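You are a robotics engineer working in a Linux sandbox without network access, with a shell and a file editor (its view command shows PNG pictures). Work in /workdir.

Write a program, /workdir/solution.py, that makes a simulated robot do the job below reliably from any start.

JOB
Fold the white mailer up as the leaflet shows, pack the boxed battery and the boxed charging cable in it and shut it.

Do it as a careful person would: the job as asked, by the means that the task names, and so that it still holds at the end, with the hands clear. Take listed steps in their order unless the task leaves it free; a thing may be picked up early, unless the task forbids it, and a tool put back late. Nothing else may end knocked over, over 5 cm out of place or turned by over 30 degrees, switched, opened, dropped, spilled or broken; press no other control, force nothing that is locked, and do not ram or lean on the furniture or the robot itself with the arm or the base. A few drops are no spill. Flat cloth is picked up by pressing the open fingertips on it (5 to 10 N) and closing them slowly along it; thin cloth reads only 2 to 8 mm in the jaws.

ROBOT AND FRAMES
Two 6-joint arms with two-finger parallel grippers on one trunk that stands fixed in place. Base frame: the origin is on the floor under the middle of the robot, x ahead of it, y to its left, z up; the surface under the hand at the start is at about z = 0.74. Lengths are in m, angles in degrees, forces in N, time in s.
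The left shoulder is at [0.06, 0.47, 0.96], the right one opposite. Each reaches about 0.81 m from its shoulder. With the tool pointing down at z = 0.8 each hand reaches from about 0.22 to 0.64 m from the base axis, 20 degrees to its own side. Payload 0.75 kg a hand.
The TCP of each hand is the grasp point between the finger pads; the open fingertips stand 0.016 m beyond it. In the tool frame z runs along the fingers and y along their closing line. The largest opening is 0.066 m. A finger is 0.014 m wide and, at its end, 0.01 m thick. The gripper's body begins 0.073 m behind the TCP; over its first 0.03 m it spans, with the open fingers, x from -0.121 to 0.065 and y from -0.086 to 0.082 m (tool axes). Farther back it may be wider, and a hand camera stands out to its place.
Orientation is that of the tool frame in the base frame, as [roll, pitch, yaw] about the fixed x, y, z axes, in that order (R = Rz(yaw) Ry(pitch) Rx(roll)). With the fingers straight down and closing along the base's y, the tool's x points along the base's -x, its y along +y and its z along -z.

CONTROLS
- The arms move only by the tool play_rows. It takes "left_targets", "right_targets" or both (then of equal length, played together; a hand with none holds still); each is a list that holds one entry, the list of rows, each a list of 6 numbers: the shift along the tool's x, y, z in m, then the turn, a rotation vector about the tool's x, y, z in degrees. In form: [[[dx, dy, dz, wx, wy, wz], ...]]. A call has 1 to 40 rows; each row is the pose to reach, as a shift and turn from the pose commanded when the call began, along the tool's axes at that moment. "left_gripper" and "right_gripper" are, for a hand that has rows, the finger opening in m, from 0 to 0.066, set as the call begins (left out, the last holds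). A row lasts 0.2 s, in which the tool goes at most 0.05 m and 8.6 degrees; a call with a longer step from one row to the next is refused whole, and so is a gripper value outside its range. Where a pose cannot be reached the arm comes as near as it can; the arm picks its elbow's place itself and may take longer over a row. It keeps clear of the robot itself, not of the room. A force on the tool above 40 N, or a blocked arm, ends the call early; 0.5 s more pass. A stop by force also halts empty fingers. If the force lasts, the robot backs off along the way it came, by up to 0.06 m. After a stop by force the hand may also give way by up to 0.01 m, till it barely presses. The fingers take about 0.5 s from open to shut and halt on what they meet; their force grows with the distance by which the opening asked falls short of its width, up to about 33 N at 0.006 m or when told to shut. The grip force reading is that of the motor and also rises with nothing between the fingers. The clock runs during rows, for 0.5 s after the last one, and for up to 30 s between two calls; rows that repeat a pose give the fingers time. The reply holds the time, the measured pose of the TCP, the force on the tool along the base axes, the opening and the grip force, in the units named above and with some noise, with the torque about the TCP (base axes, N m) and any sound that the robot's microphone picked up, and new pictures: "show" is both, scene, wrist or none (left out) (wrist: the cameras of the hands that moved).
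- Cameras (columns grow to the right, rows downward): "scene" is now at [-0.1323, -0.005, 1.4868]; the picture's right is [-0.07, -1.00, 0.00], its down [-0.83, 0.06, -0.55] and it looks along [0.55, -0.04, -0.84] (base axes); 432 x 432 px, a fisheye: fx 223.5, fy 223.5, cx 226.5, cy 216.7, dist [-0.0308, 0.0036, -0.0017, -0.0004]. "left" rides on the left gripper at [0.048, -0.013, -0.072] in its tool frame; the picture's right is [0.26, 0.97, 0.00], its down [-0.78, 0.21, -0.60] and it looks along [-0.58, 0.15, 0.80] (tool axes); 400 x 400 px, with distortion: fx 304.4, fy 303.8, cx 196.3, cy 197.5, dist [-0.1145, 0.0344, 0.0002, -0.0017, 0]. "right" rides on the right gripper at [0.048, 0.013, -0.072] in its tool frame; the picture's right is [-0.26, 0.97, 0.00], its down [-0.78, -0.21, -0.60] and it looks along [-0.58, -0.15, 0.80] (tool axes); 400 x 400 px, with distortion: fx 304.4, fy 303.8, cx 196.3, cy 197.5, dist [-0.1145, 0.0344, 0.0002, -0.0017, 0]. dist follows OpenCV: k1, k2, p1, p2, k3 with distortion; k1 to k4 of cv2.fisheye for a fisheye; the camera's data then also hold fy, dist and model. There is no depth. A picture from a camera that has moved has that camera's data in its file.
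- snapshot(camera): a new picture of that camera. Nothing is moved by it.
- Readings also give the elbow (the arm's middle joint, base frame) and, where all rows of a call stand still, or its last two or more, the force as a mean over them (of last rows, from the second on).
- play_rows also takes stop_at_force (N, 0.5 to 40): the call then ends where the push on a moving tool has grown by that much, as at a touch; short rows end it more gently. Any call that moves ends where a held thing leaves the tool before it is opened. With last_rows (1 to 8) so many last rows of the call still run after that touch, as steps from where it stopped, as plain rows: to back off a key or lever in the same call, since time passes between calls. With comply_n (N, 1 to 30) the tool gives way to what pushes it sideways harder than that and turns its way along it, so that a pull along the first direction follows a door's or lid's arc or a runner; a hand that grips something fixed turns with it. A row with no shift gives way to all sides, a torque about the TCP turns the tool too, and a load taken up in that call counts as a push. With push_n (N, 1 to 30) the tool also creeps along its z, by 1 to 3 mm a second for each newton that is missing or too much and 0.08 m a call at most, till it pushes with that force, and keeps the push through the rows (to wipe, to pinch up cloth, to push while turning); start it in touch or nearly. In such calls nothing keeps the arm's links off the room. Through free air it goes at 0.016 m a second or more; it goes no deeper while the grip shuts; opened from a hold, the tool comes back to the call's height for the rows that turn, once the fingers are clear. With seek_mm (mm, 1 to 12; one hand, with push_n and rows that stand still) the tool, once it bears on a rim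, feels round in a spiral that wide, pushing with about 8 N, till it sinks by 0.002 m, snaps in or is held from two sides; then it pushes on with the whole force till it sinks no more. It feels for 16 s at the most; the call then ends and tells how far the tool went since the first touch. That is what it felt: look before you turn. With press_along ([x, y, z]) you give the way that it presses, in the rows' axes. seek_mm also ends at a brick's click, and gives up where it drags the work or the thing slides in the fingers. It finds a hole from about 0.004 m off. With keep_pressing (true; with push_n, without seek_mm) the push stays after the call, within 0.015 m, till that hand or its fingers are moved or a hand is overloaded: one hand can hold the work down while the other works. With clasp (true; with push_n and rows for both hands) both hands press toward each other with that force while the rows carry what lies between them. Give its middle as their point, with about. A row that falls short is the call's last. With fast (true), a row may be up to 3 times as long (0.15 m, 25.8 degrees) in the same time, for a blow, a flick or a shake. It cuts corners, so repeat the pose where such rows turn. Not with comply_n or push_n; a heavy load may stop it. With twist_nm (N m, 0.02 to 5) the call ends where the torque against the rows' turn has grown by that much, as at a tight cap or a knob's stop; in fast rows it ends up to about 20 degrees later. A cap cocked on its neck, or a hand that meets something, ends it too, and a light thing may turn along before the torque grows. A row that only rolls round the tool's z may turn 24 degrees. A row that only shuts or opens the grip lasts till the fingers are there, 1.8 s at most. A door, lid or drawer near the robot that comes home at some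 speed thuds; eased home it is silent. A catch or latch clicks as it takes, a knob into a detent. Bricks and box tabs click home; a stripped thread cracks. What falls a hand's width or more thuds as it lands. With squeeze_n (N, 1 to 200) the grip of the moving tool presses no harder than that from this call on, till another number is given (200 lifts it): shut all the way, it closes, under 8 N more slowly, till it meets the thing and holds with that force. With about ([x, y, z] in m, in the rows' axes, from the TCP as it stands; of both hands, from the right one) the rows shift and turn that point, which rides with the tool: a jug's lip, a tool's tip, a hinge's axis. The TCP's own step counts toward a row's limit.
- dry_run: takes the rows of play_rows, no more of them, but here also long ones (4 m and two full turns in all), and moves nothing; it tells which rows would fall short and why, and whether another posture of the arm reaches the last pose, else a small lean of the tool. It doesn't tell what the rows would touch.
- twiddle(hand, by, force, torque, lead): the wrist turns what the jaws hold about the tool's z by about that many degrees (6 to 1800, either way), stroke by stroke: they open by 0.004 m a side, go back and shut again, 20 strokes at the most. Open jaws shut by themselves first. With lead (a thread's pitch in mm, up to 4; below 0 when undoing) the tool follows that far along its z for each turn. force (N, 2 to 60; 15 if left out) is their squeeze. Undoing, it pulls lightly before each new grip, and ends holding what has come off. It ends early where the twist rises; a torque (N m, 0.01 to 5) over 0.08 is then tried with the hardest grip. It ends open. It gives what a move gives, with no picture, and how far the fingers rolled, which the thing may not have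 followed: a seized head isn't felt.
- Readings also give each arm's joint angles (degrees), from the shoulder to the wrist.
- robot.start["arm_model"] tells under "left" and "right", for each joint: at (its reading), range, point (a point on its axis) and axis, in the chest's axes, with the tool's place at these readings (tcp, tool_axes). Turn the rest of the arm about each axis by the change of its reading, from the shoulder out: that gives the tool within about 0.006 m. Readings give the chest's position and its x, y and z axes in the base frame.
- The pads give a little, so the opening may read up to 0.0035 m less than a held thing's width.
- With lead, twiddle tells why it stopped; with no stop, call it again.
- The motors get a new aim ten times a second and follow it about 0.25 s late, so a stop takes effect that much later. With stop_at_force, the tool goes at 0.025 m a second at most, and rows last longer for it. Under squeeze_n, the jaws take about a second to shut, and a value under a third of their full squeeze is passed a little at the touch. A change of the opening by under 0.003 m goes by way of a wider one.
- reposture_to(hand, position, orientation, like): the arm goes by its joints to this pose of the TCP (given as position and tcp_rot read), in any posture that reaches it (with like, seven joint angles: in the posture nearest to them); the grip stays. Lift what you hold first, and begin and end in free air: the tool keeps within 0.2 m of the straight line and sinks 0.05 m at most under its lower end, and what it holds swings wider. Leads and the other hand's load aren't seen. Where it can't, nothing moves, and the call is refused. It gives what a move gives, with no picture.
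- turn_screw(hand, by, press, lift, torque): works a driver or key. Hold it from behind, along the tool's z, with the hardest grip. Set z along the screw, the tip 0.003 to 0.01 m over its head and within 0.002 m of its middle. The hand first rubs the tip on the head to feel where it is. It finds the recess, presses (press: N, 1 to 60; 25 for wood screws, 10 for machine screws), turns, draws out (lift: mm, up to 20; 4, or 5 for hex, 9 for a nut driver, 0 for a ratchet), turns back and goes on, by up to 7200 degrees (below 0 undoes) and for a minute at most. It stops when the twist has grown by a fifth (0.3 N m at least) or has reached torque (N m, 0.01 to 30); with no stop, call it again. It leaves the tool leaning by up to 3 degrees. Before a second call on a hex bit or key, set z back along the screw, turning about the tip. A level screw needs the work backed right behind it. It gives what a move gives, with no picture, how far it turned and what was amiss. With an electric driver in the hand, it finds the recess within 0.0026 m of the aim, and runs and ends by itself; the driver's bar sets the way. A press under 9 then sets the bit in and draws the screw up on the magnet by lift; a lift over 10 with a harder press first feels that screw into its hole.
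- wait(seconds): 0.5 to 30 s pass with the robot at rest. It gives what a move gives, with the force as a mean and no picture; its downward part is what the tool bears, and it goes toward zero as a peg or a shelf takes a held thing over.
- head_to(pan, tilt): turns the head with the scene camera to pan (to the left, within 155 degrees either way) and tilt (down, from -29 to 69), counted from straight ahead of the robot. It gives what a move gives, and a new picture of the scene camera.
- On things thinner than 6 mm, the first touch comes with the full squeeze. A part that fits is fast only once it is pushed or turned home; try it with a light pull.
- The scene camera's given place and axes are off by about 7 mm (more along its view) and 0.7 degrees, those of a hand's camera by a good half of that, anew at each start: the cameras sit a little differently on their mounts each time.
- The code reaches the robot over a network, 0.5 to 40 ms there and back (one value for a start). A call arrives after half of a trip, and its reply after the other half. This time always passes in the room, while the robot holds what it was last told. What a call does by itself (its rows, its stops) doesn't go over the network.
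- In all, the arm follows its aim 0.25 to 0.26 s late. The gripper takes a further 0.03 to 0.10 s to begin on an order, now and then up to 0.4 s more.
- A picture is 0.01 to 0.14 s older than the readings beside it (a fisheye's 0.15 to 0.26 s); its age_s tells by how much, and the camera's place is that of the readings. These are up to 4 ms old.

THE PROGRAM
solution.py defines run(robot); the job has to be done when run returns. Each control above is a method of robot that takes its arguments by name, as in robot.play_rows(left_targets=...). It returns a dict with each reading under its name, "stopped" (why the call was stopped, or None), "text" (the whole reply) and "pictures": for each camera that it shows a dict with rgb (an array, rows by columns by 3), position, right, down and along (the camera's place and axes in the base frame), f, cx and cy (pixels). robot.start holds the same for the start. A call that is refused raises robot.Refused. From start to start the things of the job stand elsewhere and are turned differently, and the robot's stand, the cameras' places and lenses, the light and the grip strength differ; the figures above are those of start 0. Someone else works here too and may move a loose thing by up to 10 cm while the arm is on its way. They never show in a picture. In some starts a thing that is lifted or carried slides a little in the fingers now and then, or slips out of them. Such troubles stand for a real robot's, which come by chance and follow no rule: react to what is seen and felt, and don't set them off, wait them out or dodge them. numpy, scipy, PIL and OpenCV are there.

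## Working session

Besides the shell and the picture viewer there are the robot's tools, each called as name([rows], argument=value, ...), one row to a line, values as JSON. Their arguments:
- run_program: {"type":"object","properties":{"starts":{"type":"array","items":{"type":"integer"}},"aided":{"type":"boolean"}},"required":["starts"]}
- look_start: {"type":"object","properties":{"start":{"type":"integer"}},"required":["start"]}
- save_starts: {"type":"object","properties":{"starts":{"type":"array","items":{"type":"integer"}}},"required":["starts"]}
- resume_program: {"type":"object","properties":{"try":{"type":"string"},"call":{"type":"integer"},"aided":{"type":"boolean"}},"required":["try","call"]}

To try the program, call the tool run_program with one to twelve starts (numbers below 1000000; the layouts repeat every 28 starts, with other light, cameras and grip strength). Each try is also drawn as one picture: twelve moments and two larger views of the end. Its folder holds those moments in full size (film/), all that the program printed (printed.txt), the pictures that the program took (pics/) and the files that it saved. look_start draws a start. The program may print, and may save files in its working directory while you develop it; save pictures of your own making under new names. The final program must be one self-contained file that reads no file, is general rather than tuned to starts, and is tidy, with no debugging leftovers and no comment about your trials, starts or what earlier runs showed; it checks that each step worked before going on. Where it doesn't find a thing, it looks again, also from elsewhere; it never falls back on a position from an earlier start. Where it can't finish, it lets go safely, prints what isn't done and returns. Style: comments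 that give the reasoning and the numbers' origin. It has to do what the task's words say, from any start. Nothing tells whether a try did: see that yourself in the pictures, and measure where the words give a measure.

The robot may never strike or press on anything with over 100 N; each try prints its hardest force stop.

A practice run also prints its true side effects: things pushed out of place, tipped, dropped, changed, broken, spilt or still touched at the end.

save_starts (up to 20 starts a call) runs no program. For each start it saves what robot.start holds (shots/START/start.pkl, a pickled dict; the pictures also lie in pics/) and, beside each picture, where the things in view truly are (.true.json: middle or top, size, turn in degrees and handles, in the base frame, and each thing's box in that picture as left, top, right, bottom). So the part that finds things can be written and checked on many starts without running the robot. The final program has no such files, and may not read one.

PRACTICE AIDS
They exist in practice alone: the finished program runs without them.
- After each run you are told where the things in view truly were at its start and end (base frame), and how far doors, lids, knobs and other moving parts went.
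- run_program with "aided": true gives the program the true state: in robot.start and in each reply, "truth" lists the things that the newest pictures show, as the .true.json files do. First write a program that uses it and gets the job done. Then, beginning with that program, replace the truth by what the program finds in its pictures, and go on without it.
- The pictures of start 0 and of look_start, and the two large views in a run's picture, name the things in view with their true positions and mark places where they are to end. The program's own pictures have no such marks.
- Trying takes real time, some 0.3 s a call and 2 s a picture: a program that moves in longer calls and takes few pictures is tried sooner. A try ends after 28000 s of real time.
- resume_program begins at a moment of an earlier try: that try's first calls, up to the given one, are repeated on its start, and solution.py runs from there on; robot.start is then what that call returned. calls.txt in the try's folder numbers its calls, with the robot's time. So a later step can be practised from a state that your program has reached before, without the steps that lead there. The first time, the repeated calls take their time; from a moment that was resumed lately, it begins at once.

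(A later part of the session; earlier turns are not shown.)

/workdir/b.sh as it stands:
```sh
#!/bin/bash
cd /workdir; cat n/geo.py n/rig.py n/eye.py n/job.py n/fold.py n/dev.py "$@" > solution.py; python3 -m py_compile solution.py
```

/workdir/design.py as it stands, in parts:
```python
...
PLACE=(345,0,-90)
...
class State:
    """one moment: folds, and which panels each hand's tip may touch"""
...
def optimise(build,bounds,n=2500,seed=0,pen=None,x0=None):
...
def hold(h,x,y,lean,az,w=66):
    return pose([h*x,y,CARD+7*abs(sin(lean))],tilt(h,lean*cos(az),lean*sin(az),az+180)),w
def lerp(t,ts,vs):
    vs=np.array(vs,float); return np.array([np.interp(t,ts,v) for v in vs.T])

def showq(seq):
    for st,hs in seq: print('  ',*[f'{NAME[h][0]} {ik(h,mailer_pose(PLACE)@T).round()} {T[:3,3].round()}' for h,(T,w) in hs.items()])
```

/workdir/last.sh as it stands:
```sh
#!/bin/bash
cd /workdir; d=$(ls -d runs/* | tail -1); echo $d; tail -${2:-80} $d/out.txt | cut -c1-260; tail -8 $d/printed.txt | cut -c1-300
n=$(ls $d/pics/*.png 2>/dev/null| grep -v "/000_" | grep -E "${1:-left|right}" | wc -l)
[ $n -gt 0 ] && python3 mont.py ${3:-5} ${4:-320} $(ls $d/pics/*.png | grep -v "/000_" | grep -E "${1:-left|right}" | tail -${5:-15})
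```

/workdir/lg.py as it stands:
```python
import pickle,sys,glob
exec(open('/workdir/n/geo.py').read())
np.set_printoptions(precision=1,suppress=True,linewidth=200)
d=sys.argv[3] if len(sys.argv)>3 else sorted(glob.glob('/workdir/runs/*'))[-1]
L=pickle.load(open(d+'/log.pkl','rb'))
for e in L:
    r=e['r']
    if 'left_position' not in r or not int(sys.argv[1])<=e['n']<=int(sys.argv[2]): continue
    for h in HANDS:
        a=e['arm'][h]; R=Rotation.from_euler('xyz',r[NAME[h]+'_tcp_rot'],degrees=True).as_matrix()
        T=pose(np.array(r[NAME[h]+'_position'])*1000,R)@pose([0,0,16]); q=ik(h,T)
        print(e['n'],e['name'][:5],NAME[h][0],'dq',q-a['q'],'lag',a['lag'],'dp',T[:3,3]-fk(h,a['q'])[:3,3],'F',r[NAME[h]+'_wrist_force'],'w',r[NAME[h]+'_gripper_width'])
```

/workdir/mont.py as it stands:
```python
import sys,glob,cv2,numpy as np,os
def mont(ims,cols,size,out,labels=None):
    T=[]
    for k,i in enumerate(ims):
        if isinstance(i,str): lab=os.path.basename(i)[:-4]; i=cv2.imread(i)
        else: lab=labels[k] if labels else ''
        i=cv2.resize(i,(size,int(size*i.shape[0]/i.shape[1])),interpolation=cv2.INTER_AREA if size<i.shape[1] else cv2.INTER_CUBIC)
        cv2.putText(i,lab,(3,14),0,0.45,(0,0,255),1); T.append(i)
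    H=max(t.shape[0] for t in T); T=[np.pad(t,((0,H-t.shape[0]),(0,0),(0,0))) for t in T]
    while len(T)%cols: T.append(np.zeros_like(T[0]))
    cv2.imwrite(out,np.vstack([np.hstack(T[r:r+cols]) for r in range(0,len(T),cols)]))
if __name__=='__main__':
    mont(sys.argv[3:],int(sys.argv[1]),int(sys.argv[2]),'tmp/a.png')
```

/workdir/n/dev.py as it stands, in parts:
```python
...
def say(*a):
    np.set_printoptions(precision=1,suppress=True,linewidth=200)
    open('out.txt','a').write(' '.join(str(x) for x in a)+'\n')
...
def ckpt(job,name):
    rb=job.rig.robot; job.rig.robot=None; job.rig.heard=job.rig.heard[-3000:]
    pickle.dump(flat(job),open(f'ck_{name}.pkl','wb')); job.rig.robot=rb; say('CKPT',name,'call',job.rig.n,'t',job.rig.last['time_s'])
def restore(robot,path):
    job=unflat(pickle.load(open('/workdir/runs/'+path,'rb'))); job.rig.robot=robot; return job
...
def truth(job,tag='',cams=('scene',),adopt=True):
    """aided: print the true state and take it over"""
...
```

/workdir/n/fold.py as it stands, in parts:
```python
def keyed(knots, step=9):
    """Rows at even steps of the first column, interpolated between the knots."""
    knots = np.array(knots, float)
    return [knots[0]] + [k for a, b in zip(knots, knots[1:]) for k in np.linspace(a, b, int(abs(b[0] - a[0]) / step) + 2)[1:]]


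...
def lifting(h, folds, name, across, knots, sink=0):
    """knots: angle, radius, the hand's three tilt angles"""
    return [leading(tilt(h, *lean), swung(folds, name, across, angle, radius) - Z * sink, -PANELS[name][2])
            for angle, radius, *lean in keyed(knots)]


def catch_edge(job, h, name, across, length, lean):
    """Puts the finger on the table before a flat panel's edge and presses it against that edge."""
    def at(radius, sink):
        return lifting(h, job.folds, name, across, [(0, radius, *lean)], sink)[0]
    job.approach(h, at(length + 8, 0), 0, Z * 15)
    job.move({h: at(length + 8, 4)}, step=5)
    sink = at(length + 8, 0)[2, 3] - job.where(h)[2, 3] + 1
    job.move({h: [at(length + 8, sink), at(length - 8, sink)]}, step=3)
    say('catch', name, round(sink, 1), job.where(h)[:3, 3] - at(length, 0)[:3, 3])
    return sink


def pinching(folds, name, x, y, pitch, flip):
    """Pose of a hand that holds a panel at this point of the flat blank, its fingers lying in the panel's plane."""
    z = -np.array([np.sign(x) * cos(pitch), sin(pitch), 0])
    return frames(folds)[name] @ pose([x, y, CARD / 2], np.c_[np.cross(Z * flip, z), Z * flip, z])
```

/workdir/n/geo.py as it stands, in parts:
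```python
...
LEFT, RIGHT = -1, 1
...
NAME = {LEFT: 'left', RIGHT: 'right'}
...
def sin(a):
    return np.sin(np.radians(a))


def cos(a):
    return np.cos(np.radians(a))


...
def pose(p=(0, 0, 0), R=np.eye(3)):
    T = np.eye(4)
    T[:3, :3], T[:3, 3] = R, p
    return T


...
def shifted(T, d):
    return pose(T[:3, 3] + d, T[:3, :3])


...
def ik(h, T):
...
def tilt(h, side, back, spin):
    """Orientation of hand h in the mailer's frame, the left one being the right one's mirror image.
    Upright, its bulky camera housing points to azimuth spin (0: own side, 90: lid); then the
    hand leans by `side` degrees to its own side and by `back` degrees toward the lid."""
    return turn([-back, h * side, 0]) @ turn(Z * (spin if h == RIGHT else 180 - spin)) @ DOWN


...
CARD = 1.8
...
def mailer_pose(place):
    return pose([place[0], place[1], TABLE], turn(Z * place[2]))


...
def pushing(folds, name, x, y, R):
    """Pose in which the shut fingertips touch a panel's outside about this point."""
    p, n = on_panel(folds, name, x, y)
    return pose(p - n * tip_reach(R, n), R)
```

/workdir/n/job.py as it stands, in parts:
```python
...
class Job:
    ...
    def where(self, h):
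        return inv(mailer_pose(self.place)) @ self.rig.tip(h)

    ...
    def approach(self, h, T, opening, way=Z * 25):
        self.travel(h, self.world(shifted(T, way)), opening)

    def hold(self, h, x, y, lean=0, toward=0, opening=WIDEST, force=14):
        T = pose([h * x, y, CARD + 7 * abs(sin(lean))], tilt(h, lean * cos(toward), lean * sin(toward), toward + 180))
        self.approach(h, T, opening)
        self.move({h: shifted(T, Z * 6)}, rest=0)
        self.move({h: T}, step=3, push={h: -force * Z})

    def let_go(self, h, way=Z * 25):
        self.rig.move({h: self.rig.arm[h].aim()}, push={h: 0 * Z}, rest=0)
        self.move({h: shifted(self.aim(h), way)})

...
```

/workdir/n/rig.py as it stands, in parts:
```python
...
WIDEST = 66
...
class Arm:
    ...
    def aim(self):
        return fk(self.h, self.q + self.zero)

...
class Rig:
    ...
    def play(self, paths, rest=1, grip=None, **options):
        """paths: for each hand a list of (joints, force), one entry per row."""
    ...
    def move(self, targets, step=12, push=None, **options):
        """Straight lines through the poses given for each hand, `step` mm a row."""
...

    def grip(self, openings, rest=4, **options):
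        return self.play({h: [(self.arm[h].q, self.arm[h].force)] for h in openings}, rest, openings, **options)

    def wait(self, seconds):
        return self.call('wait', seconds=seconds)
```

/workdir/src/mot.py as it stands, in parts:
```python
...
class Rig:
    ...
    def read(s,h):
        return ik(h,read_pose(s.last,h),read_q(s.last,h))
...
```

```bash
cd /workdir; export OMP_NUM_THREADS=1 OPENBLAS_NUM_THREADS=1; cat > tmp/d8.py <<'EOF'
exec(open('design.py').read())
import sys
wall=sys.argv[1]; k=-1 if wall=='front' else 1
n=(wall+' ear',LEFT); ang=(-22,20,55,90,128)
S=[State({'front':86,'back':84,('front ear',LEFT):70,n:max(a,0)},{LEFT:[n]}) for a in ang]
A=pose([45,-24,CARD],tilt(RIGHT,0,0,-90)),56
for lo in map(int,sys.argv[2:]):
  def build(x):
    seq=[]
    for a,st in zip(ang,S):
        p=lerp(a,(0,55,128),x[:9].reshape(3,3))
        seq.append((st,{LEFT:(pushing({**st.folds,n:a},n,-88.4-x[9],k*(53.6+x[10]),tilt(LEFT,*p)),0),RIGHT:A}))
    return seq
  print(wall,lo); x=optimise(build,[(10,58),(-45,40),(lo,lo+120)]*3+[(32,39),(18,33)],n=1000,pen=lambda x:0.002*abs(np.diff(x[:9].reshape(3,3),axis=0)).sum()+0.01*(x[10]-20))
  showq(build(x)[::4])
EOF
(python3 tmp/d8.py back 110 40 > tmp/o1.txt &  python3 tmp/d8.py front 210 40 > tmp/o2.txt; wait); cat tmp/o1.txt tmp/o2.txt
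```

```text
back 110
best -0.03 [49, -6, 171, 47, -10, 169, 55, -13, 163, 32, 32]
   ltable@4=0.8 lbody:('wing', -1)@4=0.9 rfing:front@0=1.1 lfing*@1=1.5 lfing:('front ear', -1)@4=1.5 rbody:('wing', 1)@0=1.6 lq@4=1.9 hands@4=2.0 lfing:('wing', -1)@0=2.2
   l [  29.   37.  109.   92.   38. -132.] [-114.   79.   30.] r [  58.   45.   81.    0.   55. -122.] [ 45. -24.   2.]
   l [  39.   36.  120.  126.   39. -153.] [-75.  27.  36.] r [  58.   45.   81.    0.   55. -122.] [ 45. -24.   2.]
back 40
best -0.11 [48, -6, 134, 45, -8, 103, 50, -7, 78, 37, 31]
   lbody:('wing', -1)@4=0.8 ltable@4=0.9 rfing:front@0=1.1 lfing*@0=1.2 lfing:('front ear', -1)@4=1.3 rbody:('wing', 1)@0=1.6 lfing:('wing', -1)@0=1.7 lq@2=1.9 hands@4=2.0
   l [ 29.  37. 109.  90.  37. -93.] [-118.   81.   29.] r [  58.   45.   81.    0.   55. -122.] [ 45. -24.   2.]
   l [ 39.  34. 116. 109.  34. -49.] [-73.  22.  35.] r [  58.   45.   81.    0.   55. -122.] [ 45. -24.   2.]
front 210
best 0.16 [31, 9, 280, 43, 4, 277, 44, -1, 279, 38, 32]
   rfing:front@0=1.1 lq@0=1.3 ltable@4=1.3 lbody:('wing', -1)@3=1.4 rbody:('wing', 1)@0=1.6 lplat@1=1.6 hands@4=1.8 lfing*@0=1.8
   l [ 45.  24. 124.  64.  31. 159.] [-120.  -80.   31.] r [  58.   45.   81.    0.   55. -122.] [ 45. -24.   2.]
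   l [ 43.  31. 118.  95.  30. 128.] [-74. -19.  35.] r [  58.   45.   81.    0.   55. -122.] [ 45. -24.   2.]
front 40
best 0.21 [40, 3, 68, 40, 0, 68, 42, 0, 63, 38, 30]
   rfing:front@0=1.1 lbody:('wing', -1)@4=1.4 ltable@0=1.4 lfing*@0=1.5 rbody:('wing', 1)@0=1.6 hands@4=1.6 lq@4=1.7
   l [ 44.  25. 131.  97.  30. -24.] [-120.  -78.   29.] r [  58.   45.   81.    0.   55. -122.] [ 45. -24.   2.]
   l [ 44.  31. 117.  89.  29. -10.] [-72. -20.  33.] r [  58.   45.   81.    0.   55. -122.] [ 45. -24.   2.]
```

```bash
cd /workdir
cat > n/e4.py <<'EOF'
def go(J,h,poses,tag,cams=None,**k):
    J.move({h:poses},**k); e=J.where(h)[:3,3]-J.aim(h)[:3,3]
    truth(J,f'{tag} e{e}',cams or (NAME[h],))
def ear(J,h,wall):
    n=(wall+' ear',h); k=-1 if wall=='front' else 1
    u,r,t0,t1=(38,30,(40,2,68),(42,0,64)) if k<0 else (34,31,(48,-6,170),(52,-12,165))
    def P(a0,a1):
        return [pushing({**J.folds,n:a},n,h*(88.4+u),k*(53.6+r),tilt(h,*np.add(t0,np.subtract(t1,t0)*max(a,0)/128))) for a, in keyed([[a0],[a1]],10)]
    J.approach(h,P(-26,0)[0],0,np.array([h*15,0,20]))
    go(J,h,P(-26,128),f'{n}',('scene',NAME[h]),step=7)
    J.rig.wait(5)
    go(J,h,P(128,50),'rest',('scene',NAME[h]),step=10)
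    J.move({h:shifted(J.aim(h),np.array([h*25,0,25]))})
def main(robot):
    J=restore(robot,'032_start5/ck_back.pkl'); g=J.rig; h=LEFT; J.folds['back']=83.5
    J.let_go(RIGHT)
    J.hold(RIGHT,48,-24,0,90,50); truth(J,'held',('scene',))
    ear(J,h,'front'); ear(J,h,'back')
    ckpt(J,'ears')
EOF
./b.sh n/e4.py
```

```text
(no output)
```

resume_program(try="runs/032_start5", call=100, aided=true)

```text
start 5: the program ran to its end; ended at 234 s after 5 calls; force stops 1, the hardest at 40 N; side effects: spares box is still touched; picture: runs/033_start5/film.png
truly, at the start (base frame, m): white mailer middle [0.304, -0.008, 0.741], turned -81.0 degrees; boxed battery middle [0.323, -0.343, 0.748], turned 127.0 degrees; white mailer inside top [0.308, -0.008, 0.742], turned -81.0 degrees; boxed charging cable middle [0.296, 0.302, 0.749], turned 161.0 degrees; white mailer right outer wall middle [0.321, -0.127, 0.741], turned to -0.0 degrees (shut 90.0, open 0.0); white mailer right wall top middle [0.326, -0.158, 0.741], turned to 0.0 degrees (shut 90.0, open 0.0); white mailer right inner wall middle [0.331, -0.188, 0.741], turned to 0.0 degrees (shut 90.0, open 0.0); white mailer right back ear middle [0.4, -0.107, 0.741], turned to 0.0 degrees (shut 90.0, open 0.0); white mailer right front ear middle [0.24, -0.131, 0.741], turned to -0.0 degrees (shut 90.0, open 0.0); white mailer back wall middle [0.385, 0.004, 0.741], turned to -0.0 degrees (shut 90.0, open 0.0); white mailer front wall middle [0.222, -0.02, 0.741], turned to 0.0 degrees (shut 90.0, open 0.0); white mailer right lid wing middle [0.483, -0.087, 0.741], turned to 0.0 degrees (shut 90.0, open 0.0); white mailer left back ear middle [0.367, 0.114, 0.741], turned to 0.0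 degrees (shut 90.0, open 0.0); white mailer left outer wall middle [0.286, 0.111, 0.741], turned to -0.0 degrees (shut 90.0, open 0.0); white mailer left wall top middle [0.281, 0.141, 0.741], turned to 0.0 degrees (shut 90.0, open 0.0); white mailer left inner wall middle [0.277, 0.172, 0.741], turned to 0.0 degrees (shut 90.0, open 0.0)
truly, at the end (base frame, m): white mailer middle [0.34, 0.006, 0.741], turned -87.0 degrees; boxed battery middle [0.323, -0.343, 0.748], turned 127.0 degrees; white mailer inside top [0.344, 0.006, 0.742], turned -87.0 degrees; boxed charging cable middle [0.296, 0.302, 0.749], turned 161.0 degrees; white mailer front wall middle [0.285, 0.003, 0.77], turned to 86.2 degrees (shut 90.0, open 0.0); white mailer left lid wing middle [0.402, 0.113, 0.852], turned to 0.1 degrees (shut 90.0, open 0.0); white mailer right front ear middle [0.287, -0.109, 0.768], turned to -8.5 degrees (shut 90.0, open 0.0); white mailer left back ear middle [0.393, 0.121, 0.768], turned to -4.8 degrees (shut 90.0, open 0.0); white mailer right outer wall middle [0.346, -0.114, 0.741], turned to 0.8 degrees (shut 90.0, open 0.0); white mailer left inner wall middle [0.331, 0.188, 0.742], turned to -0.1 degrees (shut 90.0, open 0.0); white mailer left outer wall middle [0.334, 0.126, 0.741], turned to 0.7 degrees (shut 90.0, open 0.0); white mailer back wall middle [0.397, 0.009, 0.77], turned to 82.8 degrees (shut 90.0, open 0.0); white mailer right wall top middle [0.348, -0.145, 0.742], turned to 0.1 degrees (shut 90.0, open 0.0); white mailer left front ear middle [0.276, 0.114, 0.768], turned to -8.5 degrees (shut 90.0, open 0.0); white mailer right inner wall middle [0.349, -0.176, 0.742], turned to -0.1 degrees (shut 90.0, open 0.0); white mailer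 lid middle [0.407, 0.009, 0.851], turned to 0.1 degrees (shut 90.0, open 0.0)
truly, parts that move: white mailer right outer wall turns from 90 (shut) to 0 (open) degrees: -0 at the start, -0.2 to 2.2 on the way, 0.8 at the end; white mailer right wall top turns from 90 (shut) to 0 (open) degrees: 0 at the start, 0 to 1 on the way, 0.1 at the end; white mailer right inner wall turns from 90 (shut) to 0 (open) degrees: 0 at the start, -1.2 to 0 on the way, -0.1 at the end; white mailer right back ear turns from 90 (shut) to 0 (open) degrees: 0 at the start, -22.7 to 0.1 on the way, -9.9 at the end; white mailer right front ear turns from 90 (shut) to 0 (open) degrees: -0 at the start, -8.5 to -0 on the way, -8.5 at the end; white mailer back wall turns from 90 (shut) to 0 (open) degrees: -0 at the start, -0.1 to 150.1 on the way, 82.8 at the end; white mailer front wall turns from 90 (shut) to 0 (open) degrees: 0 at the start, 0 to 86.4 on the way, 86.2 at the end; white mailer right lid wing turns from 90 (shut) to 0 (open) degrees: 0 at the start, 0 to 0 on the way, 0 at the end
```

```bash
cd /workdir; ./last.sh "left|right" 80 4 400 4
```

```text
runs/033_start5
call 105 ['stopped in row 2 (right hand): the force on the tool passed its limit at 40 N (the readings are from after the stop); the commanded pose is now the measured one']
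   try: main(robot)
         ~~~~^^^^^^^
  File "solution.py", line 768, in main
    J.hold(RIGHT,48,-24,0,90,50); truth(J,'held',('scene',))
    ~~~~~~^^^^^^^^^^^^^^^^^^^^^^
  File "solution.py", line 642, in hold
    self.move({h: T}, step=3, push={h: -force * Z})
    ~~~~~~~~~^^^^^^^^^^^^^^^^^^^^^^^^^^^^^^^^^^^^^^
  File "solution.py", line 594, in move
    return self.rig.move({h: self.world(T) for h, T in targets.items()}, **options)
           ~~~~~~~~~~~~~^^^^^^^^^^^^^^^^^^^^^^^^^^^^^^^^^^^^^^^^^^^^^^^^^^^^^^^^^^^
  File "solution.py", line 368, in move
    return self.play(paths, **options)
           ~~~~~~~~~^^^^^^^^^^^^^^^^^^
  File "solution.py", line 352, in play
    raise Failed(reply['stopped'])
<run_path>.Failed: stopped in row 2 (right hand): the force on the tool passed its limit at 40 N (the readings are from after the stop); the commanded pose is now the measured one
```

```bash
cd /workdir; python3 lg.py 100 106 | grep " r dq" | cut -c1-200; python3 - <<'EOF'
import pickle
L=pickle.load(open('/workdir/runs/033_start5/log.pkl','rb'))
for e in L: print(e['n'],e['r']['time_s'],e['r']['right_position'],e['r']['right_joint angles'], [ (t['name'],t['centre']) for t in e['r'].get('truth',[]) if t['name']=='white mailer'])
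EOF
python3 lg.py 44 50 runs/030_start5 | grep " r dq" | cut -c1-200
```

```text
101 play_ r dq [ 0.3 -0.   0.1 -0.3 -0.5  0.1] lag [ 1. -1. -1.  1.  1. -1.] dp [-1.9 -0.3 -1.2] F [-1.5, 0.2, -1.3] w 0.0496
102 play_ r dq [ 0.2 -0.2  0.1 -0.1 -0.5  0.2] lag [ 1. -1.  1. -1. -1.  1.] dp [-0.5 -0.4  0.1] F [7.9, 5.5, -10.9] w 0.0496
103 play_ r dq [ 0.2  0.  -0.1 -0.2 -0.1  0.3] lag [ 1.  1. -1. -1. -1.  1.] dp [-0.4  1.5  0.4] F [-5.5, -10.7, 3.9] w 0.0496
104 play_ r dq [ 0.2  0.1 -0.3 -0.2  0.1  0.3] lag [ 1.   1.   0.7 -1.  -1.   1. ] dp [-0.1  1.3  0.5] F [1.3, 3.8, 3.7] w 0.0496
105 play_ r dq [0.1 0.2 0.1 0.  0.7 0.1] lag [ 1.   1.   0.9  1.  -1.   1. ] dp [-2.9 -3.2 -2.5] F [-3.2, -6.3, 1.4] w 0.0496
101 221.2 [0.3268, -0.155, 0.7523] [39.5, 29.7, 0.0, 128.3, 109.6, 22.9, -145.7] [('white mailer', [0.341, 0.006, 0.741])]
102 222.6 [0.3299, -0.1551, 0.7788] [39.3, 24.8, 0.0, 128.9, 101.4, 21.7, -136.4] [('white mailer', [0.34, 0.006, 0.741])]
103 232.4 [0.3136, -0.0347, 0.7852] [60.8, 41.0, 0.0, 82.0, -3.1, 54.1, -122.3] [('white mailer', [0.34, 0.006, 0.741])]
104 233.4 [0.3137, -0.0347, 0.7664] [60.8, 43.1, 0.0, 82.1, -3.2, 52.0, -122.2] [('white mailer', [0.34, 0.006, 0.741])]
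105 234.3 [0.311, -0.0389, 0.7574] [60.7, 43.9, 0.0, 82.5, -2.8, 51.9, -122.5] [('white mailer', [0.34, 0.006, 0.741])]
44 play_ r dq [-0.1  0.2  0.1  0.  -0.  -0.2] lag [-1.  1.  1.  1. -1. -1.] dp [-0.6 -1.3 -2.5] F [-0.3, -1.3, 4.3] w 0.0555
45 play_ r dq [-0.1 -0.   0.3 -0.2 -0.1  0.1] lag [-1.   1.  -0.3  1.  -1.  -1. ] dp [-0.1 -2.2 -1.6] F [-10.0, -9.5, 5.5] w 0.0555
46 play_ r dq [-0.1  0.1  0.3 -0.9  0.1  0.2] lag [-1.   1.   0.5  0.6 -1.  -1. ] dp [-0.6 -4.6 -3.3] F [-2.5, -2.0, 28.7] w 0.0555
48 play_ r dq [-0.1  0.   0.4 -0.8 -0.1  0.1] lag [-1.   1.   0.5  0.6 -1.  -1. ] dp [-0.6 -4.5 -3.4] F [-2.1, -1.8, 29.1] w 0.0555
49 play_ r dq [-0.1  0.   0.4 -0.8 -0.1  0.1] lag [-1.   1.   0.5  0.6 -1.  -1. ] dp [-0.5 -4.6 -3.4] F [-2.1, -3.9, 30.3] w 0.0555
50 play_ r dq [-0.1  0.1  0.4 -0.8  0.   0.1] lag [-1.   1.   0.5  0.6 -1.  -1. ] dp [-0.5 -4.6 -3.4] F [-2.2, -2.4, 29.1] w 0.0555
```

```bash
cd /workdir; python3 - <<'EOF'
import re
s=open('n/job.py').read()
s=s.replace("""        self.move({h: shifted(T, Z * 6)}, rest=0)
        self.move({h: T}, step=3, push={h: -force * Z})
""","""        self.move({h: [shifted(T, Z * 8), shifted(T, Z * 3), T]}, step=8, rest=0)
        self.rig.press(h, -force * Z)
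""").replace("opening=WIDEST, force=14","opening=WIDEST, force=12").replace("""        self.rig.move({h: self.rig.arm[h].aim()}, push={h: 0 * Z}, rest=0)
""","""        self.rig.press(h, 0 * Z)
""")
open('n/job.py','w').write(s)
s=open('n/rig.py').read()
s=s.replace("""    def grip(self""","""    def press(self, h, force):
        arm = self.arm[h]
        return self.play({h: [(arm.q, f) for f in np.linspace(arm.force, force, 5)[1:]]}, rest=0)

    def grip(self""")
open('n/rig.py','w').write(s)
EOF
./b.sh n/e4.py
```

```text
(no output)
```

resume_program(try="runs/032_start5", call=100, aided=true)

```text
start 5: the program ran to its end; ended at 277 s after 24 calls; force stops 0; side effects: spares box is still touched; picture: runs/034_start5/film.png
truly, at the start (base frame, m): white mailer middle [0.304, -0.008, 0.741], turned -81.0 degrees; boxed battery middle [0.323, -0.343, 0.748], turned 127.0 degrees; white mailer inside top [0.308, -0.008, 0.742], turned -81.0 degrees; boxed charging cable middle [0.296, 0.302, 0.749], turned 161.0 degrees; white mailer right outer wall middle [0.321, -0.127, 0.741], turned to -0.0 degrees (shut 90.0, open 0.0); white mailer right wall top middle [0.326, -0.158, 0.741], turned to 0.0 degrees (shut 90.0, open 0.0); white mailer right inner wall middle [0.331, -0.188, 0.741], turned to 0.0 degrees (shut 90.0, open 0.0); white mailer right back ear middle [0.4, -0.107, 0.741], turned to 0.0 degrees (shut 90.0, open 0.0); white mailer right front ear middle [0.24, -0.131, 0.741], turned to -0.0 degrees (shut 90.0, open 0.0); white mailer back wall middle [0.385, 0.004, 0.741], turned to -0.0 degrees (shut 90.0, open 0.0); white mailer front wall middle [0.222, -0.02, 0.741], turned to 0.0 degrees (shut 90.0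, open 0.0); white mailer right lid wing middle [0.483, -0.087, 0.741], turned to 0.0 degrees (shut 90.0, open 0.0); white mailer left back ear middle [0.367, 0.114, 0.741], turned to 0.0 degrees (shut 90.0, open 0.0); white mailer left outer wall middle [0.286, 0.111, 0.741], turned to -0.0 degrees (shut 90.0, open 0.0); white mailer left wall top middle [0.281, 0.141, 0.741], turned to 0.0 degrees (shut 90.0, open 0.0); white mailer left inner wall middle [0.277, 0.172, 0.741], turned to 0.0 degrees (shut 90.0, open 0.0)
truly, at the end (base frame, m): white mailer middle [0.34, 0.004, 0.741], turned -87.0 degrees; boxed battery middle [0.323, -0.343, 0.748], turned 127.0 degrees; white mailer inside top [0.344, 0.005, 0.742], turned -87.0 degrees; boxed charging cable middle [0.296, 0.302, 0.749], turned 161.0 degrees; white mailer front wall middle [0.284, 0.002, 0.77], turned to 85.8 degrees (shut 90.0, open 0.0); white mailer right front ear middle [0.286, -0.11, 0.768], turned to -8.5 degrees (shut 90.0, open 0.0); white mailer left back ear middle [0.37, 0.102, 0.77], turned to 71.0 degrees (shut 90.0, open 0.0); white mailer left wall top middle [0.333, 0.155, 0.741], turned to 0.6 degrees (shut 90.0, open 0.0); white mailer left lid wing middle [0.399, 0.111, 0.852], turned to 0.1 degrees (shut 90.0, open 0.0); white mailer right outer wall middle [0.346, -0.116, 0.741], turned to 0.1 degrees (shut 90.0, open 0.0); white mailer left inner wall middle [0.332, 0.186, 0.741], turned to -0.1 degrees (shut 90.0, open 0.0); white mailer left outer wall middle [0.334, 0.124, 0.741], turned to 0.0 degrees (shut 90.0, open 0.0); white mailer back wall middle [0.396, 0.007, 0.77], turned to 84.6 degrees (shut 90.0, open 0.0); white mailer left front ear middle [0.303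, 0.098, 0.77], turned to 73.6 degrees (shut 90.0, open 0.0); white mailer right wall top middle [0.347, -0.147, 0.741], turned to 0.6 degrees (shut 90.0, open 0.0); white mailer right inner wall middle [0.349, -0.178, 0.741], turned to -0.6 degrees (shut 90.0, open 0.0)
truly, parts that move: white mailer right outer wall turns from 90 (shut) to 0 (open) degrees: -0 at the start, -0.2 to 0.1 on the way, 0.1 at the end; white mailer right wall top turns from 90 (shut) to 0 (open) degrees: 0 at the start, 0 to 1 on the way, 0.6 at the end; white mailer right inner wall turns from 90 (shut) to 0 (open) degrees: 0 at the start, -0.8 to 0 on the way, -0.6 at the end; white mailer right back ear turns from 90 (shut) to 0 (open) degrees: 0 at the start, -9.9 to 0 on the way, -9.8 at the end; white mailer right front ear turns from 90 (shut) to 0 (open) degrees: -0 at the start, -8.5 to -0 on the way, -8.5 at the end; white mailer back wall turns from 90 (shut) to 0 (open) degrees: -0 at the start, -0 to 88.4 on the way, 84.6 at the end; white mailer front wall turns from 90 (shut) to 0 (open) degrees: 0 at the start, 0 to 91.6 on the way, 85.8 at the end; white mailer right lid wing turns from 90 (shut) to 0 (open) degrees: 0 at the start, 0 to 0.2 on the way, 0.2 at the end
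```

```bash
cd /workdir; ./last.sh "left|right" 80 4 400 4
```

```text
runs/034_start5
  T 106 held place [338.2   3.8 -86.7] err [-1.8 -0.7 -0.3] tilt 0 front=86 back=83 Lfe=-8 Lbe=-5 Rfe=-8 Rbe=-10
  T 110 ('front ear', -1) e[-1.5 -0.4 -0.8] place [338.8   2.  -87.1] err [-0.6  1.8  0.5] tilt 0 front=92 back=83 Lfe=127 Lbe=-5 Rfe=-8 Rbe=-10
  T 114 rest e[0.4 0.2 1.4] place [338.8   1.8 -87.1] err [ 0.   0.2 -0. ] tilt 0 front=86 back=83 Lfe=74 Lbe=-5 Rfe=-8 Rbe=-10
  T 119 ('back ear', -1) e[-2.4  0.4 -2. ] place [338.6   1.8 -87.3] err [0.2 0.  0.1] tilt 0 front=86 back=88 Lfe=74 Lbe=121 Rfe=-8 Rbe=-10
  T 123 rest e[-0.5 -0.5  0.6] place [338.4   1.8 -87.3] err [ 0.2 -0.  -0. ] tilt 0 front=86 back=85 Lfe=74 Lbe=71 Rfe=-8 Rbe=-10
CKPT ears call 124 t 277.1
```

```bash
cd /workdir; cat > n/e5.py <<'EOF'
def go(J,h,poses,tag,cams=None,**k):
    J.move({h:poses},**k); e=J.where(h)[:3,3]-J.aim(h)[:3,3]
    truth(J,f'{tag} e{e}',cams or ('scene',NAME[h]))
def straddle(h,x,z,lean,opening,y=-8):
    R=tilt(h,lean,-7*min(1,lean/30),-90)
    return pose([h*(x-opening/2*cos(lean)),y,z+opening/2*sin(lean)],R)
def main(robot):
    J=restore(robot,'034_start5/ck_ears.pkl'); g=J.rig; h=LEFT; n=('inner',h)
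    s=catch_edge(J,h,n,-8,56.4,(-8,-8,-90))
    L=lambda *k:lifting(h,J.folds,n,-8,k,s); J.folds[('top',h)]=J.folds[('outer',h)]=0
    P=L((0,48,-8,-8,-90),(45,47,0,-8,-90),(75,42,15,-8,-90))
    go(J,h,P[:6],'45',step=4); go(J,h,P[6:],'75',step=5)
    go(J,h,[straddle(h,195,32,25,44)],'open',grip={h:44})
    go(J,h,[straddle(h,150,28,42,44)],'150',step=7)
    go(J,h,[straddle(h,120,32,48,44)],'120',step=7)
    go(J,h,[straddle(h,92,38,45,44)],'92',step=6)
    ckpt(J,'up')
    go(J,h,[straddle(h,92,38,28,44)],'l28',step=6)
    go(J,h,[straddle(h,92,38,14,44)],'l14',step=6)
    ckpt(J,'over')
EOF
./b.sh n/e5.py
```

```text
(no output)
```

resume_program(try="runs/034_start5", call=124, aided=true)

```text
start 5: the program ran to its end; ended at 293 s after 9 calls; force stops 0; side effects: spares box is still touched; spares box left inner is still touched; picture: runs/035_start5/film.png
truly, at the start (base frame, m): white mailer middle [0.304, -0.008, 0.741], turned -81.0 degrees; boxed battery middle [0.323, -0.343, 0.748], turned 127.0 degrees; white mailer inside top [0.308, -0.008, 0.742], turned -81.0 degrees; boxed charging cable middle [0.296, 0.302, 0.749], turned 161.0 degrees; white mailer right outer wall middle [0.321, -0.127, 0.741], turned to -0.0 degrees (shut 90.0, open 0.0); white mailer right wall top middle [0.326, -0.158, 0.741], turned to 0.0 degrees (shut 90.0, open 0.0); white mailer right inner wall middle [0.331, -0.188, 0.741], turned to 0.0 degrees (shut 90.0, open 0.0); white mailer right back ear middle [0.4, -0.107, 0.741], turned to 0.0 degrees (shut 90.0, open 0.0); white mailer right front ear middle [0.24, -0.131, 0.741], turned to -0.0 degrees (shut 90.0, open 0.0); white mailer back wall middle [0.385, 0.004, 0.741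], turned to -0.0 degrees (shut 90.0, open 0.0); white mailer front wall middle [0.222, -0.02, 0.741], turned to 0.0 degrees (shut 90.0, open 0.0); white mailer right lid wing middle [0.483, -0.087, 0.741], turned to 0.0 degrees (shut 90.0, open 0.0); white mailer left back ear middle [0.367, 0.114, 0.741], turned to 0.0 degrees (shut 90.0, open 0.0); white mailer left outer wall middle [0.286, 0.111, 0.741], turned to -0.0 degrees (shut 90.0, open 0.0); white mailer left wall top middle [0.281, 0.141, 0.741], turned to 0.0 degrees (shut 90.0, open 0.0); white mailer left inner wall middle [0.277, 0.172, 0.741], turned to 0.0 degrees (shut 90.0, open 0.0)
truly, at the end (base frame, m): white mailer middle [0.339, 0.005, 0.741], turned -87.0 degrees; boxed battery middle [0.323, -0.343, 0.748], turned 127.0 degrees; white mailer inside top [0.343, 0.005, 0.742], turned -87.0 degrees; boxed charging cable middle [0.296, 0.302, 0.749], turned 161.0 degrees; white mailer left inner wall middle [0.33, 0.167, 0.773], turned to 56.9 degrees (shut 90.0, open 0.0); white mailer front wall middle [0.284, 0.001, 0.77], turned to 86.1 degrees (shut 90.0, open 0.0); white mailer right front ear middle [0.287, -0.11, 0.768], turned to -8.5 degrees (shut 90.0, open 0.0); white mailer right outer wall middle [0.346, -0.115, 0.741], turned to 0.0 degrees (shut 90.0, open 0.0); white mailer left outer wall middle [0.332, 0.124, 0.743], turned to 3.3 degrees (shut 90.0, open 0.0); white mailer left front ear middle [0.301, 0.098, 0.77], turned to 73.6 degrees (shut 90.0, open 0.0); white mailer back wall middle [0.395, 0.008, 0.77], turned to 85.6 degrees (shut 90.0, open 0.0); white mailer left back ear middle [0.367, 0.101, 0.77], turned to 75.2 degrees (shut 90.0, open 0.0); white mailer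 left lid wing middle [0.395, 0.112, 0.852], turned to 0.1 degrees (shut 90.0, open 0.0); white mailer right inner wall middle [0.35, -0.177, 0.741], turned to -0.6 degrees (shut 90.0, open 0.0); white mailer lid middle [0.401, 0.008, 0.851], turned to 0.1 degrees (shut 90.0, open 0.0); white mailer tuck flap middle [0.407, 0.009, 0.929], turned to -0.0 degrees (shut 90.0, open 0.0)
truly, parts that move: white mailer right outer wall turns from 90 (shut) to 0 (open) degrees: -0 at the start, -0.2 to -0 on the way, 0 at the end; white mailer right wall top turns from 90 (shut) to 0 (open) degrees: 0 at the start, 0 to 1 on the way, 0.6 at the end; white mailer right inner wall turns from 90 (shut) to 0 (open) degrees: 0 at the start, -0.8 to 0 on the way, -0.6 at the end; white mailer right back ear turns from 90 (shut) to 0 (open) degrees: 0 at the start, -9.9 to 0 on the way, -9.8 at the end; white mailer right front ear turns from 90 (shut) to 0 (open) degrees: -0 at the start, -8.5 to -0 on the way, -8.5 at the end; white mailer back wall turns from 90 (shut) to 0 (open) degrees: -0 at the start, -0 to 89.7 on the way, 85.6 at the end; white mailer front wall turns from 90 (shut) to 0 (open) degrees: 0 at the start, 0 to 91.5 on the way, 86.1 at the end; white mailer right lid wing turns from 90 (shut) to 0 (open) degrees: 0 at the start, 0 to 0.2 on the way, 0.2 at the end
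```

```bash
cd /workdir; ./last.sh "left" 80 4 400 8
```

```text
runs/035_start5
catch ('inner', -1) 2.5 [ 1.5  0.9 -1.3]
  T 130 45 e[-8.4  0.8 -0.7] place [337.4   2.2 -86.9] err [ 1.  -0.4 -0.4] tilt 0 front=86 back=86 Lfe=74 Lbe=75 Lt=13 Li=15 Rfe=-8 Rbe=-10
  T 133 75 e[0.2 0.4 1.9] place [337.4   2.2 -86.9] err [0. 0. 0.] tilt 0 front=86 back=86 Lfe=74 Lbe=75 Lo=3 Lt=12 Li=57 Rfe=-8 Rbe=-10
y", line 768, in main
    go(J,h,[straddle(h,195,32,25,44)],'open',grip={h:44})
    ~~^^^^^^^^^^^^^^^^^^^^^^^^^^^^^^^^^^^^^^^^^^^^^^^^^^^
  File "solution.py", line 757, in go
    J.move({h:poses},**k); e=J.where(h)[:3,3]-J.aim(h)[:3,3]
    ~~~~~~^^^^^^^^^^^^^^^
  File "solution.py", line 598, in move
    return self.rig.move({h: self.world(T) for h, T in targets.items()}, **options)
           ~~~~~~~~~~~~~^^^^^^^^^^^^^^^^^^^^^^^^^^^^^^^^^^^^^^^^^^^^^^^^^^^^^^^^^^^
  File "solution.py", line 366, in move
    paths[h] += [(self.arm[h].joints(between(at[h], to[h], (i + 1) / rows)), force[h]) for i in range(rows)]
                  ~~~~~~~~~~~~~~~~~~^^^^^^^^^^^^^^^^^^^^^^^^^^^^^^^^^^^^^^^
  File "solution.py", line 285, in joints
    raise Failed(f'the {NAME[self.h]} hand cannot reach a pose {q.round()}')
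<run_path>.Failed: the left hand cannot reach a pose [ 41.  17. 129.  51.  19. 176.]
```

```bash
cd /workdir; export OMP_NUM_THREADS=1 OPENBLAS_NUM_THREADS=1; cat > tmp/d9.py <<'EOF'
exec(open('design.py').read())
import pickle
s=pickle.load(open('shots/0/start.pkl','rb')); m=s['arm_model']['left']; print([j['range'] for j in (m['joints'] if 'joints' in m else m) if 'range' in j])
B=mailer_pose(PLACE)
for x,z in ((195,5),(160,45),(120,50),(80,70),(70,40)):
  for spin in (-90,-105,-75):
    print(x,z,spin,' | '.join(' '.join('%d,%d,%d'%tuple(ik(LEFT,B@pose([-x,-8,z],tilt(LEFT,l,b,spin)))[3:]) for l in (0,15,30,45)) for b in (0,-12,-25)))
EOF
python3 tmp/d9.py
```

```text
Traceback (most recent call last):
  File "/workdir/tmp/d9.py", line 3, in <module>
    s=pickle.load(open('shots/0/start.pkl','rb')); m=s['arm_model']['left']; print([j['range'] for j in (m['joints'] if 'joints' in m else m) if 'range' in j])
                                                                                    ~^^^^^^^^^
TypeError: string indices must be integers, not 'str'
```

```bash
cd /workdir; export OMP_NUM_THREADS=1 OPENBLAS_NUM_THREADS=1; sed -i "s/print(\[j\['range'\].*$/print(str(m)[:900])/" tmp/d9.py; python3 tmp/d9.py
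```

```text
{'at': [52.23, 18.4, 0.01, 69.48, 0.01, 92.84, 52.06], 'range': [[-175.0, 175.0], [-104.0, 70.0], [0.0, 0.0], [2.0, 178.0], [-175.0, 175.0], [-105.0, 126.0], [-175.0, 175.0]], 'point': [[0.06, 0.47, -0.048], [0.06, 0.47, 0.0], [0.06, 0.47, 0.0], [0.1526, 0.3505, 0.2659], [0.275, 0.1925, 0.2732], [0.3362, 0.1135, 0.2769], [0.3354, 0.1145, 0.1722]], 'axis': [[0.0, 0.0, -1.0], [0.7905, 0.6125, 0.0], [0.0, 0.0, 0.0], [0.7905, 0.6125, 0.0], [-0.612, 0.79, -0.0369], [0.7905, 0.6125, -0.0001], [0.0078, -0.0099, 0.9999]], 'slides': [False, False, False, False, False, False, False], 'tcp': [0.3347, 0.1155, 0.0772], 'tool_axes': [[-1.0, 0.0021, 0.0071], [0.0022, 0.9999, 0.0099], [-0.007, 0.0099, -0.9999]]}
195 5 -90 0,39,-135 26,26,-164 69,27,147 94,40,115 | -19,28,-113 14,10,-150 111,18,106 122,39,88 | -56,24,-73 -120,10,-11 167,25,54 150,48,63
195 5 -105 0,39,-120 26,26,-149 69,27,162 94,40,130 | -19,28,-98 14,10,-135 111,18,121 122,39,103 | -56,24,-58 -120,10,3 167,25,69 150,48,78
195 5 -75 0,39,-150 26,26,-179 69,27,132 94,40,100 | -19,28,-128 14,10,-165 111,18,91 122,39,73 | -56,24,-88 -120,10,-26 167,25,39 150,48,48
160 45 -90 0,48,-131 19,34,-153 56,28,167 89,37,129 | -15,38,-115 3,19,-135 82,14,142 117,32,101 | -41,32,-86 -61,12,-67 172,14,55 152,37,69
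160 45 -105 0,48,-116 19,34,-138 56,28,-177 89,37,144 | -15,38,-100 3,19,-120 82,14,157 117,32,116 | -41,32,-71 -61,12,-52 172,14,70 152,37,84
160 45 -75 0,48,-146 19,34,-168 56,28,152 89,37,114 | -15,38,-130 3,19,-150 82,14,127 117,32,86 | -41,32,-101 -61,12,-82 172,14,40 152,37,54
120 50 -90 0,53,-128 17,37,-146 51,28,176 89,35,135 | -14,43,-113 0,23,-128 67,12,161 119,28,106 | -37,37,-89 -49,16,-77 -172,9,44 158,32,70
120 50 -105 0,53,-113 17,37,-131 51,28,-168 89,35,150 | -14,43,-98 0,23,-113 67,12,176 119,28,121 | -37,37,-74 -49,16,-62 -172,9,59 158,32,85
120 50 -75 0,53,-143 17,37,-161 51,28,161 89,35,120 | -14,43,-128 0,23,-143 67,12,146 119,28,91 | -37,37,-104 -49,16,-92 -172,9,29 158,32,55
80 70 -90 0,60,-125 14,42,-139 43,30,-169 84,32,147 | -13,50,-112 -2,30,-122 41,14,-167 114,23,117 | -32,44,-93 -37,23,-86 -119,4,-5 161,25,71
80 70 -105 0,60,-110 14,42,-124 43,30,-154 84,32,162 | -13,50,-97 -2,30,-107 41,14,-152 114,23,132 | -32,44,-78 -37,23,-71 -119,4,9 161,25,86
80 70 -75 0,60,-140 14,42,-154 43,30,175 84,32,132 | -13,50,-127 -2,30,-137 41,14,177 114,23,102 | -32,44,-108 -37,23,-101 -119,4,-20 161,25,56
70 40 -90 0,57,-124 14,39,-139 47,27,-173 91,31,140 | -13,48,-111 -3,26,-121 53,11,-178 123,24,108 | -34,42,-90 -43,20,-79 -144,7,20 165,28,67
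70 40 -105 0,57,-109 14,39,-124 47,27,-158 91,31,155 | -13,48,-96 -3,26,-106 53,11,-163 123,24,123 | -34,42,-75 -43,20,-64 -144,7,35 165,28,82
70 40 -75 0,57,-139 14,39,-154 47,27,171 91,31,125 | -13,48,-126 -3,26,-136 53,11,166 123,24,93 | -34,42,-105 -43,20,-94 -144,7,5 165,28,52
```

```bash
cd /workdir; cat > n/e5.py <<'EOF'
def go(J,h,poses,tag,cams=None,**k):
    J.move({h:poses},**k); e=J.where(h)[:3,3]-J.aim(h)[:3,3]
    truth(J,f'{tag} e{e}',cams or ('scene',NAME[h]))
def straddle(h,x,z,lean,opening,y=-10):
    R=tilt(h,lean,-3,-90)
    return pose([h*(x-opening/2*cos(lean)),y,z+opening/2*sin(lean)],R)
def lead(h,x,z,lean,opening,y=-10):
    R=tilt(h,lean,-3,-90); d=opening/2+10
    return pose([h*(x+d*cos(lean)),y,z-d*sin(lean)],R)
def main(robot):
    J=restore(robot,'034_start5/ck_ears.pkl'); g=J.rig; h=LEFT; n=('inner',h)
    s=catch_edge(J,h,n,-8,56.4,(-8,-8,-90))
    L=lambda *k:lifting(h,J.folds,n,-8,k,s); J.folds[('top',h)]=J.folds[('outer',h)]=0
    go(J,h,L((0,48,-8,-8,-90),(45,47,0,-8,-90),(65,44,5,-5,-90)),'65',step=4); w=56
    go(J,h,[lead(h,165,32,0,w)],'open',grip={h:w},step=20)
    go(J,h,[lead(h,160,-s+1,-6,w)],'down',step=7)
    go(J,h,[lead(h,144,-s+1,-6,w)],'pre',step=3)
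    A=lambda *k:[lead(h,90.7+r*cos(a),r*sin(a)-s+1,l,w) for a,r,l in keyed(k)]
    go(J,h,A((0,53,-6),(45,51,3)),'45',step=5)
    go(J,h,A((45,51,3),(75,45,12),(90,45,15)),'90',step=5)
    ckpt(J,'up')
    go(J,h,[lead(h,90,60,18,w),lead(h,70,64,20,w),lead(h,45,62,20,w)],'over',step=7)
    go(J,h,[straddle(h,92,36,12,42)],'l12',step=6,grip={h:42})
    ckpt(J,'over')
EOF
./b.sh n/e5.py
```

```text
(no output)
```

resume_program(try="runs/034_start5", call=124, aided=true)

```text
start 5: the program ran to its end; ended at 307 s after 27 calls; force stops 0; side effects: spares box is still touched; spares box left front ear is still touched; picture: runs/036_start5/film.png
truly, at the start (base frame, m): white mailer middle [0.304, -0.008, 0.741], turned -81.0 degrees; boxed battery middle [0.323, -0.343, 0.748], turned 127.0 degrees; white mailer inside top [0.308, -0.008, 0.742], turned -81.0 degrees; boxed charging cable middle [0.296, 0.302, 0.749], turned 161.0 degrees; white mailer right outer wall middle [0.321, -0.127, 0.741], turned to -0.0 degrees (shut 90.0, open 0.0); white mailer right wall top middle [0.326, -0.158, 0.741], turned to 0.0 degrees (shut 90.0, open 0.0); white mailer right inner wall middle [0.331, -0.188, 0.741], turned to 0.0 degrees (shut 90.0, open 0.0); white mailer right back ear middle [0.4, -0.107, 0.741], turned to 0.0 degrees (shut 90.0, open 0.0); white mailer right front ear middle [0.24, -0.131, 0.741], turned to -0.0 degrees (shut 90.0, open 0.0); white mailer back wall middle [0.385, 0.004, 0.741], turned to -0.0 degrees (shut 90.0, open 0.0); white mailer front wall middle [0.222, -0.02, 0.741], turned to 0.0 degrees (shut 90.0, open 0.0); white mailer right lid wing middle [0.483, -0.087, 0.741], turned to 0.0 degrees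 (shut 90.0, open 0.0); white mailer left back ear middle [0.367, 0.114, 0.741], turned to 0.0 degrees (shut 90.0, open 0.0); white mailer left outer wall middle [0.286, 0.111, 0.741], turned to -0.0 degrees (shut 90.0, open 0.0); white mailer left wall top middle [0.281, 0.141, 0.741], turned to 0.0 degrees (shut 90.0, open 0.0); white mailer left inner wall middle [0.277, 0.172, 0.741], turned to 0.0 degrees (shut 90.0, open 0.0)
truly, at the end (base frame, m): white mailer middle [0.339, 0.004, 0.741], turned -87.0 degrees; boxed battery middle [0.323, -0.343, 0.748], turned 127.0 degrees; white mailer inside top [0.343, 0.004, 0.742], turned -87.0 degrees; boxed charging cable middle [0.296, 0.302, 0.749], turned 161.0 degrees; white mailer left front ear middle [0.301, 0.094, 0.771], turned to 80.8 degrees (shut 90.0, open 0.0); white mailer left back ear middle [0.367, 0.1, 0.77], turned to 75.1 degrees (shut 90.0, open 0.0); white mailer front wall middle [0.283, 0.001, 0.769], turned to 83.5 degrees (shut 90.0, open 0.0); white mailer right front ear middle [0.285, -0.11, 0.768], turned to -8.4 degrees (shut 90.0, open 0.0); white mailer left outer wall middle [0.333, 0.124, 0.741], turned to 0.0 degrees (shut 90.0, open 0.0); white mailer right outer wall middle [0.346, -0.116, 0.741], turned to 0.1 degrees (shut 90.0, open 0.0); white mailer left wall top middle [0.331, 0.155, 0.741], turned to 0.1 degrees (shut 90.0, open 0.0); white mailer back wall middle [0.395, 0.007, 0.77], turned to 85.5 degrees (shut 90.0, open 0.0); white mailer left inner wall middle [0.33, 0.186, 0.745], turned to 8.8 degrees (shut 90.0, open 0.0); white mailer lid middle [0.401, 0.008, 0.851], turned to 0.1 degrees (shut 90.0, open 0.0); white mailer right inner wall middle [0.349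, -0.178, 0.741], turned to -0.6 degrees (shut 90.0, open 0.0); white mailer tuck flap middle [0.407, 0.008, 0.929], turned to -0.0 degrees (shut 90.0, open 0.0)
truly, parts that move: white mailer right outer wall turns from 90 (shut) to 0 (open) degrees: -0 at the start, -0 to 0.1 on the way, 0.1 at the end; white mailer right wall top turns from 90 (shut) to 0 (open) degrees: 0 at the start, 0 to 0 on the way, 0 at the end; white mailer right inner wall turns from 90 (shut) to 0 (open) degrees: 0 at the start, -0.6 to 0 on the way, -0.6 at the end; white mailer right back ear turns from 90 (shut) to 0 (open) degrees: 0 at the start, 0 to 0 on the way, 0 at the end; white mailer right front ear turns from 90 (shut) to 0 (open) degrees: -0 at the start, -8.5 to -0 on the way, -8.4 at the end; white mailer back wall turns from 90 (shut) to 0 (open) degrees: -0 at the start, -0 to 85.6 on the way, 85.5 at the end; white mailer front wall turns from 90 (shut) to 0 (open) degrees: 0 at the start, 0 to 86.1 on the way, 83.5 at the end; white mailer right lid wing turns from 90 (shut) to 0 (open) degrees: 0 at the start, 0 to 0 on the way, 0 at the end
```

```bash
cd /workdir; ./last.sh "left" 80 4 400 8
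```

```text
runs/036_start5
catch ('inner', -1) 2.5 [ 1.5  0.6 -1.3]
  T 130 65 e[1.3 0.7 2.8] place [337.6   2.2 -86.9] err [ 0.8 -0.4 -0.4] tilt 0 front=86 back=86 Lfe=74 Lbe=75 Li=11 Rfe=-8
  T 133 open e[ 0.3 -0.3  0.9] place [337.6   2.2 -86.9] err [-0.  0.  0.] tilt 0 front=86 back=86 Lfe=74 Lbe=75 Li=11 Rfe=-8
  T 136 down e[-0.7  0.6  1.6] place [337.6   2.2 -86.9] err [ 0. -0.  0.] tilt 0 front=86 back=86 Lfe=74 Lt=-4 Li=4 Rfe=-8
  T 139 pre e[-2.6  2.3  2.1] place [337.6   2.2 -86.9] err [-0. -0. -0.] tilt 0 front=86 back=86 Lfe=74 Li=8 Rfe=-8
  T 142 45 e[0.1 0.  0.9] place [337.4   2.2 -86.9] err [ 0.1  0.  -0. ] tilt 0 front=86 back=86 Lfe=74 Lbe=75 Li=9 Rfe=-8
  T 145 90 e[-0.7 -0.8  0.1] place [337.4   1.7 -86.8] err [ 0.   0.5 -0.1] tilt 0 front=86 back=86 Lfe=86 Lbe=75 Li=9 Rfe=-8
CKPT up call 145 t 303.2
  T 148 over e[-1.4 -0.9 -0.2] place [337.4   1.7 -86.8] err [ 0.  0. -0.] tilt 0 front=84 back=86 Lfe=74 Lbe=75 Li=9 Rfe=-8
  T 151 l12 e[-3.   2.   3.2] place [337.5   1.6 -86.9] err [-0.1  0.1  0.1] tilt 0 front=84 back=86 Lfe=81 Lbe=75 Li=9 Rfe=-8
CKPT over call 151 t 307.4
```

```bash
cd /workdir; python3 - <<'EOF'
s=open('n/fold.py').read()
a=s.index('def catch_edge'); b=s.index('def pinching')
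s=s[:a]+'''def catch_edge(job, h, name, across, length, lean):
    """Puts the finger on the table before a flat panel's edge and presses it against that edge."""
    def at(angle, radius, sink):
        return lifting(h, job.folds, name, across, [(angle, length + radius, *lean)], sink)[0]
    job.approach(h, at(0, 8, 0), 0, Z * 15)
    job.move({h: at(0, 8, 4)}, step=5)
    sink = at(0, 8, 0)[2, 3] - job.where(h)[2, 3] + 1
    job.move({h: [at(0, 8, sink), at(0, -7, sink)]}, step=3)
    say('catch', name, round(sink, 1), job.where(h)[:3, 3] - at(0, 0, 0)[:3, 3])
    job.move({h: [at(a, -7, sink) for a in (10, 20, 30)]}, step=4, rest=3)
    truth(job, 'pass1', (NAME[h],), False)
    job.move({h: [at(22, 7, sink), at(0, 7, sink - 1), at(0, -6, sink - 1)]}, step=6)
    truth(job, 'pass2', (NAME[h],), False)
    return sink - 1


'''+s[b:]
open('n/fold.py','w').write(s)
s=open('n/e5.py').read()
s=s.replace("(0,48,-8,-8,-90),(45,47,0,-8,-90),(65,44,5,-5,-90)","(0,50,-8,-8,-90),(25,50,4,-6,-90),(65,44,8,-3,-90)")
open('n/e5.py','w').write(s)
EOF
./b.sh n/e5.py
```

```text
(no output)
```

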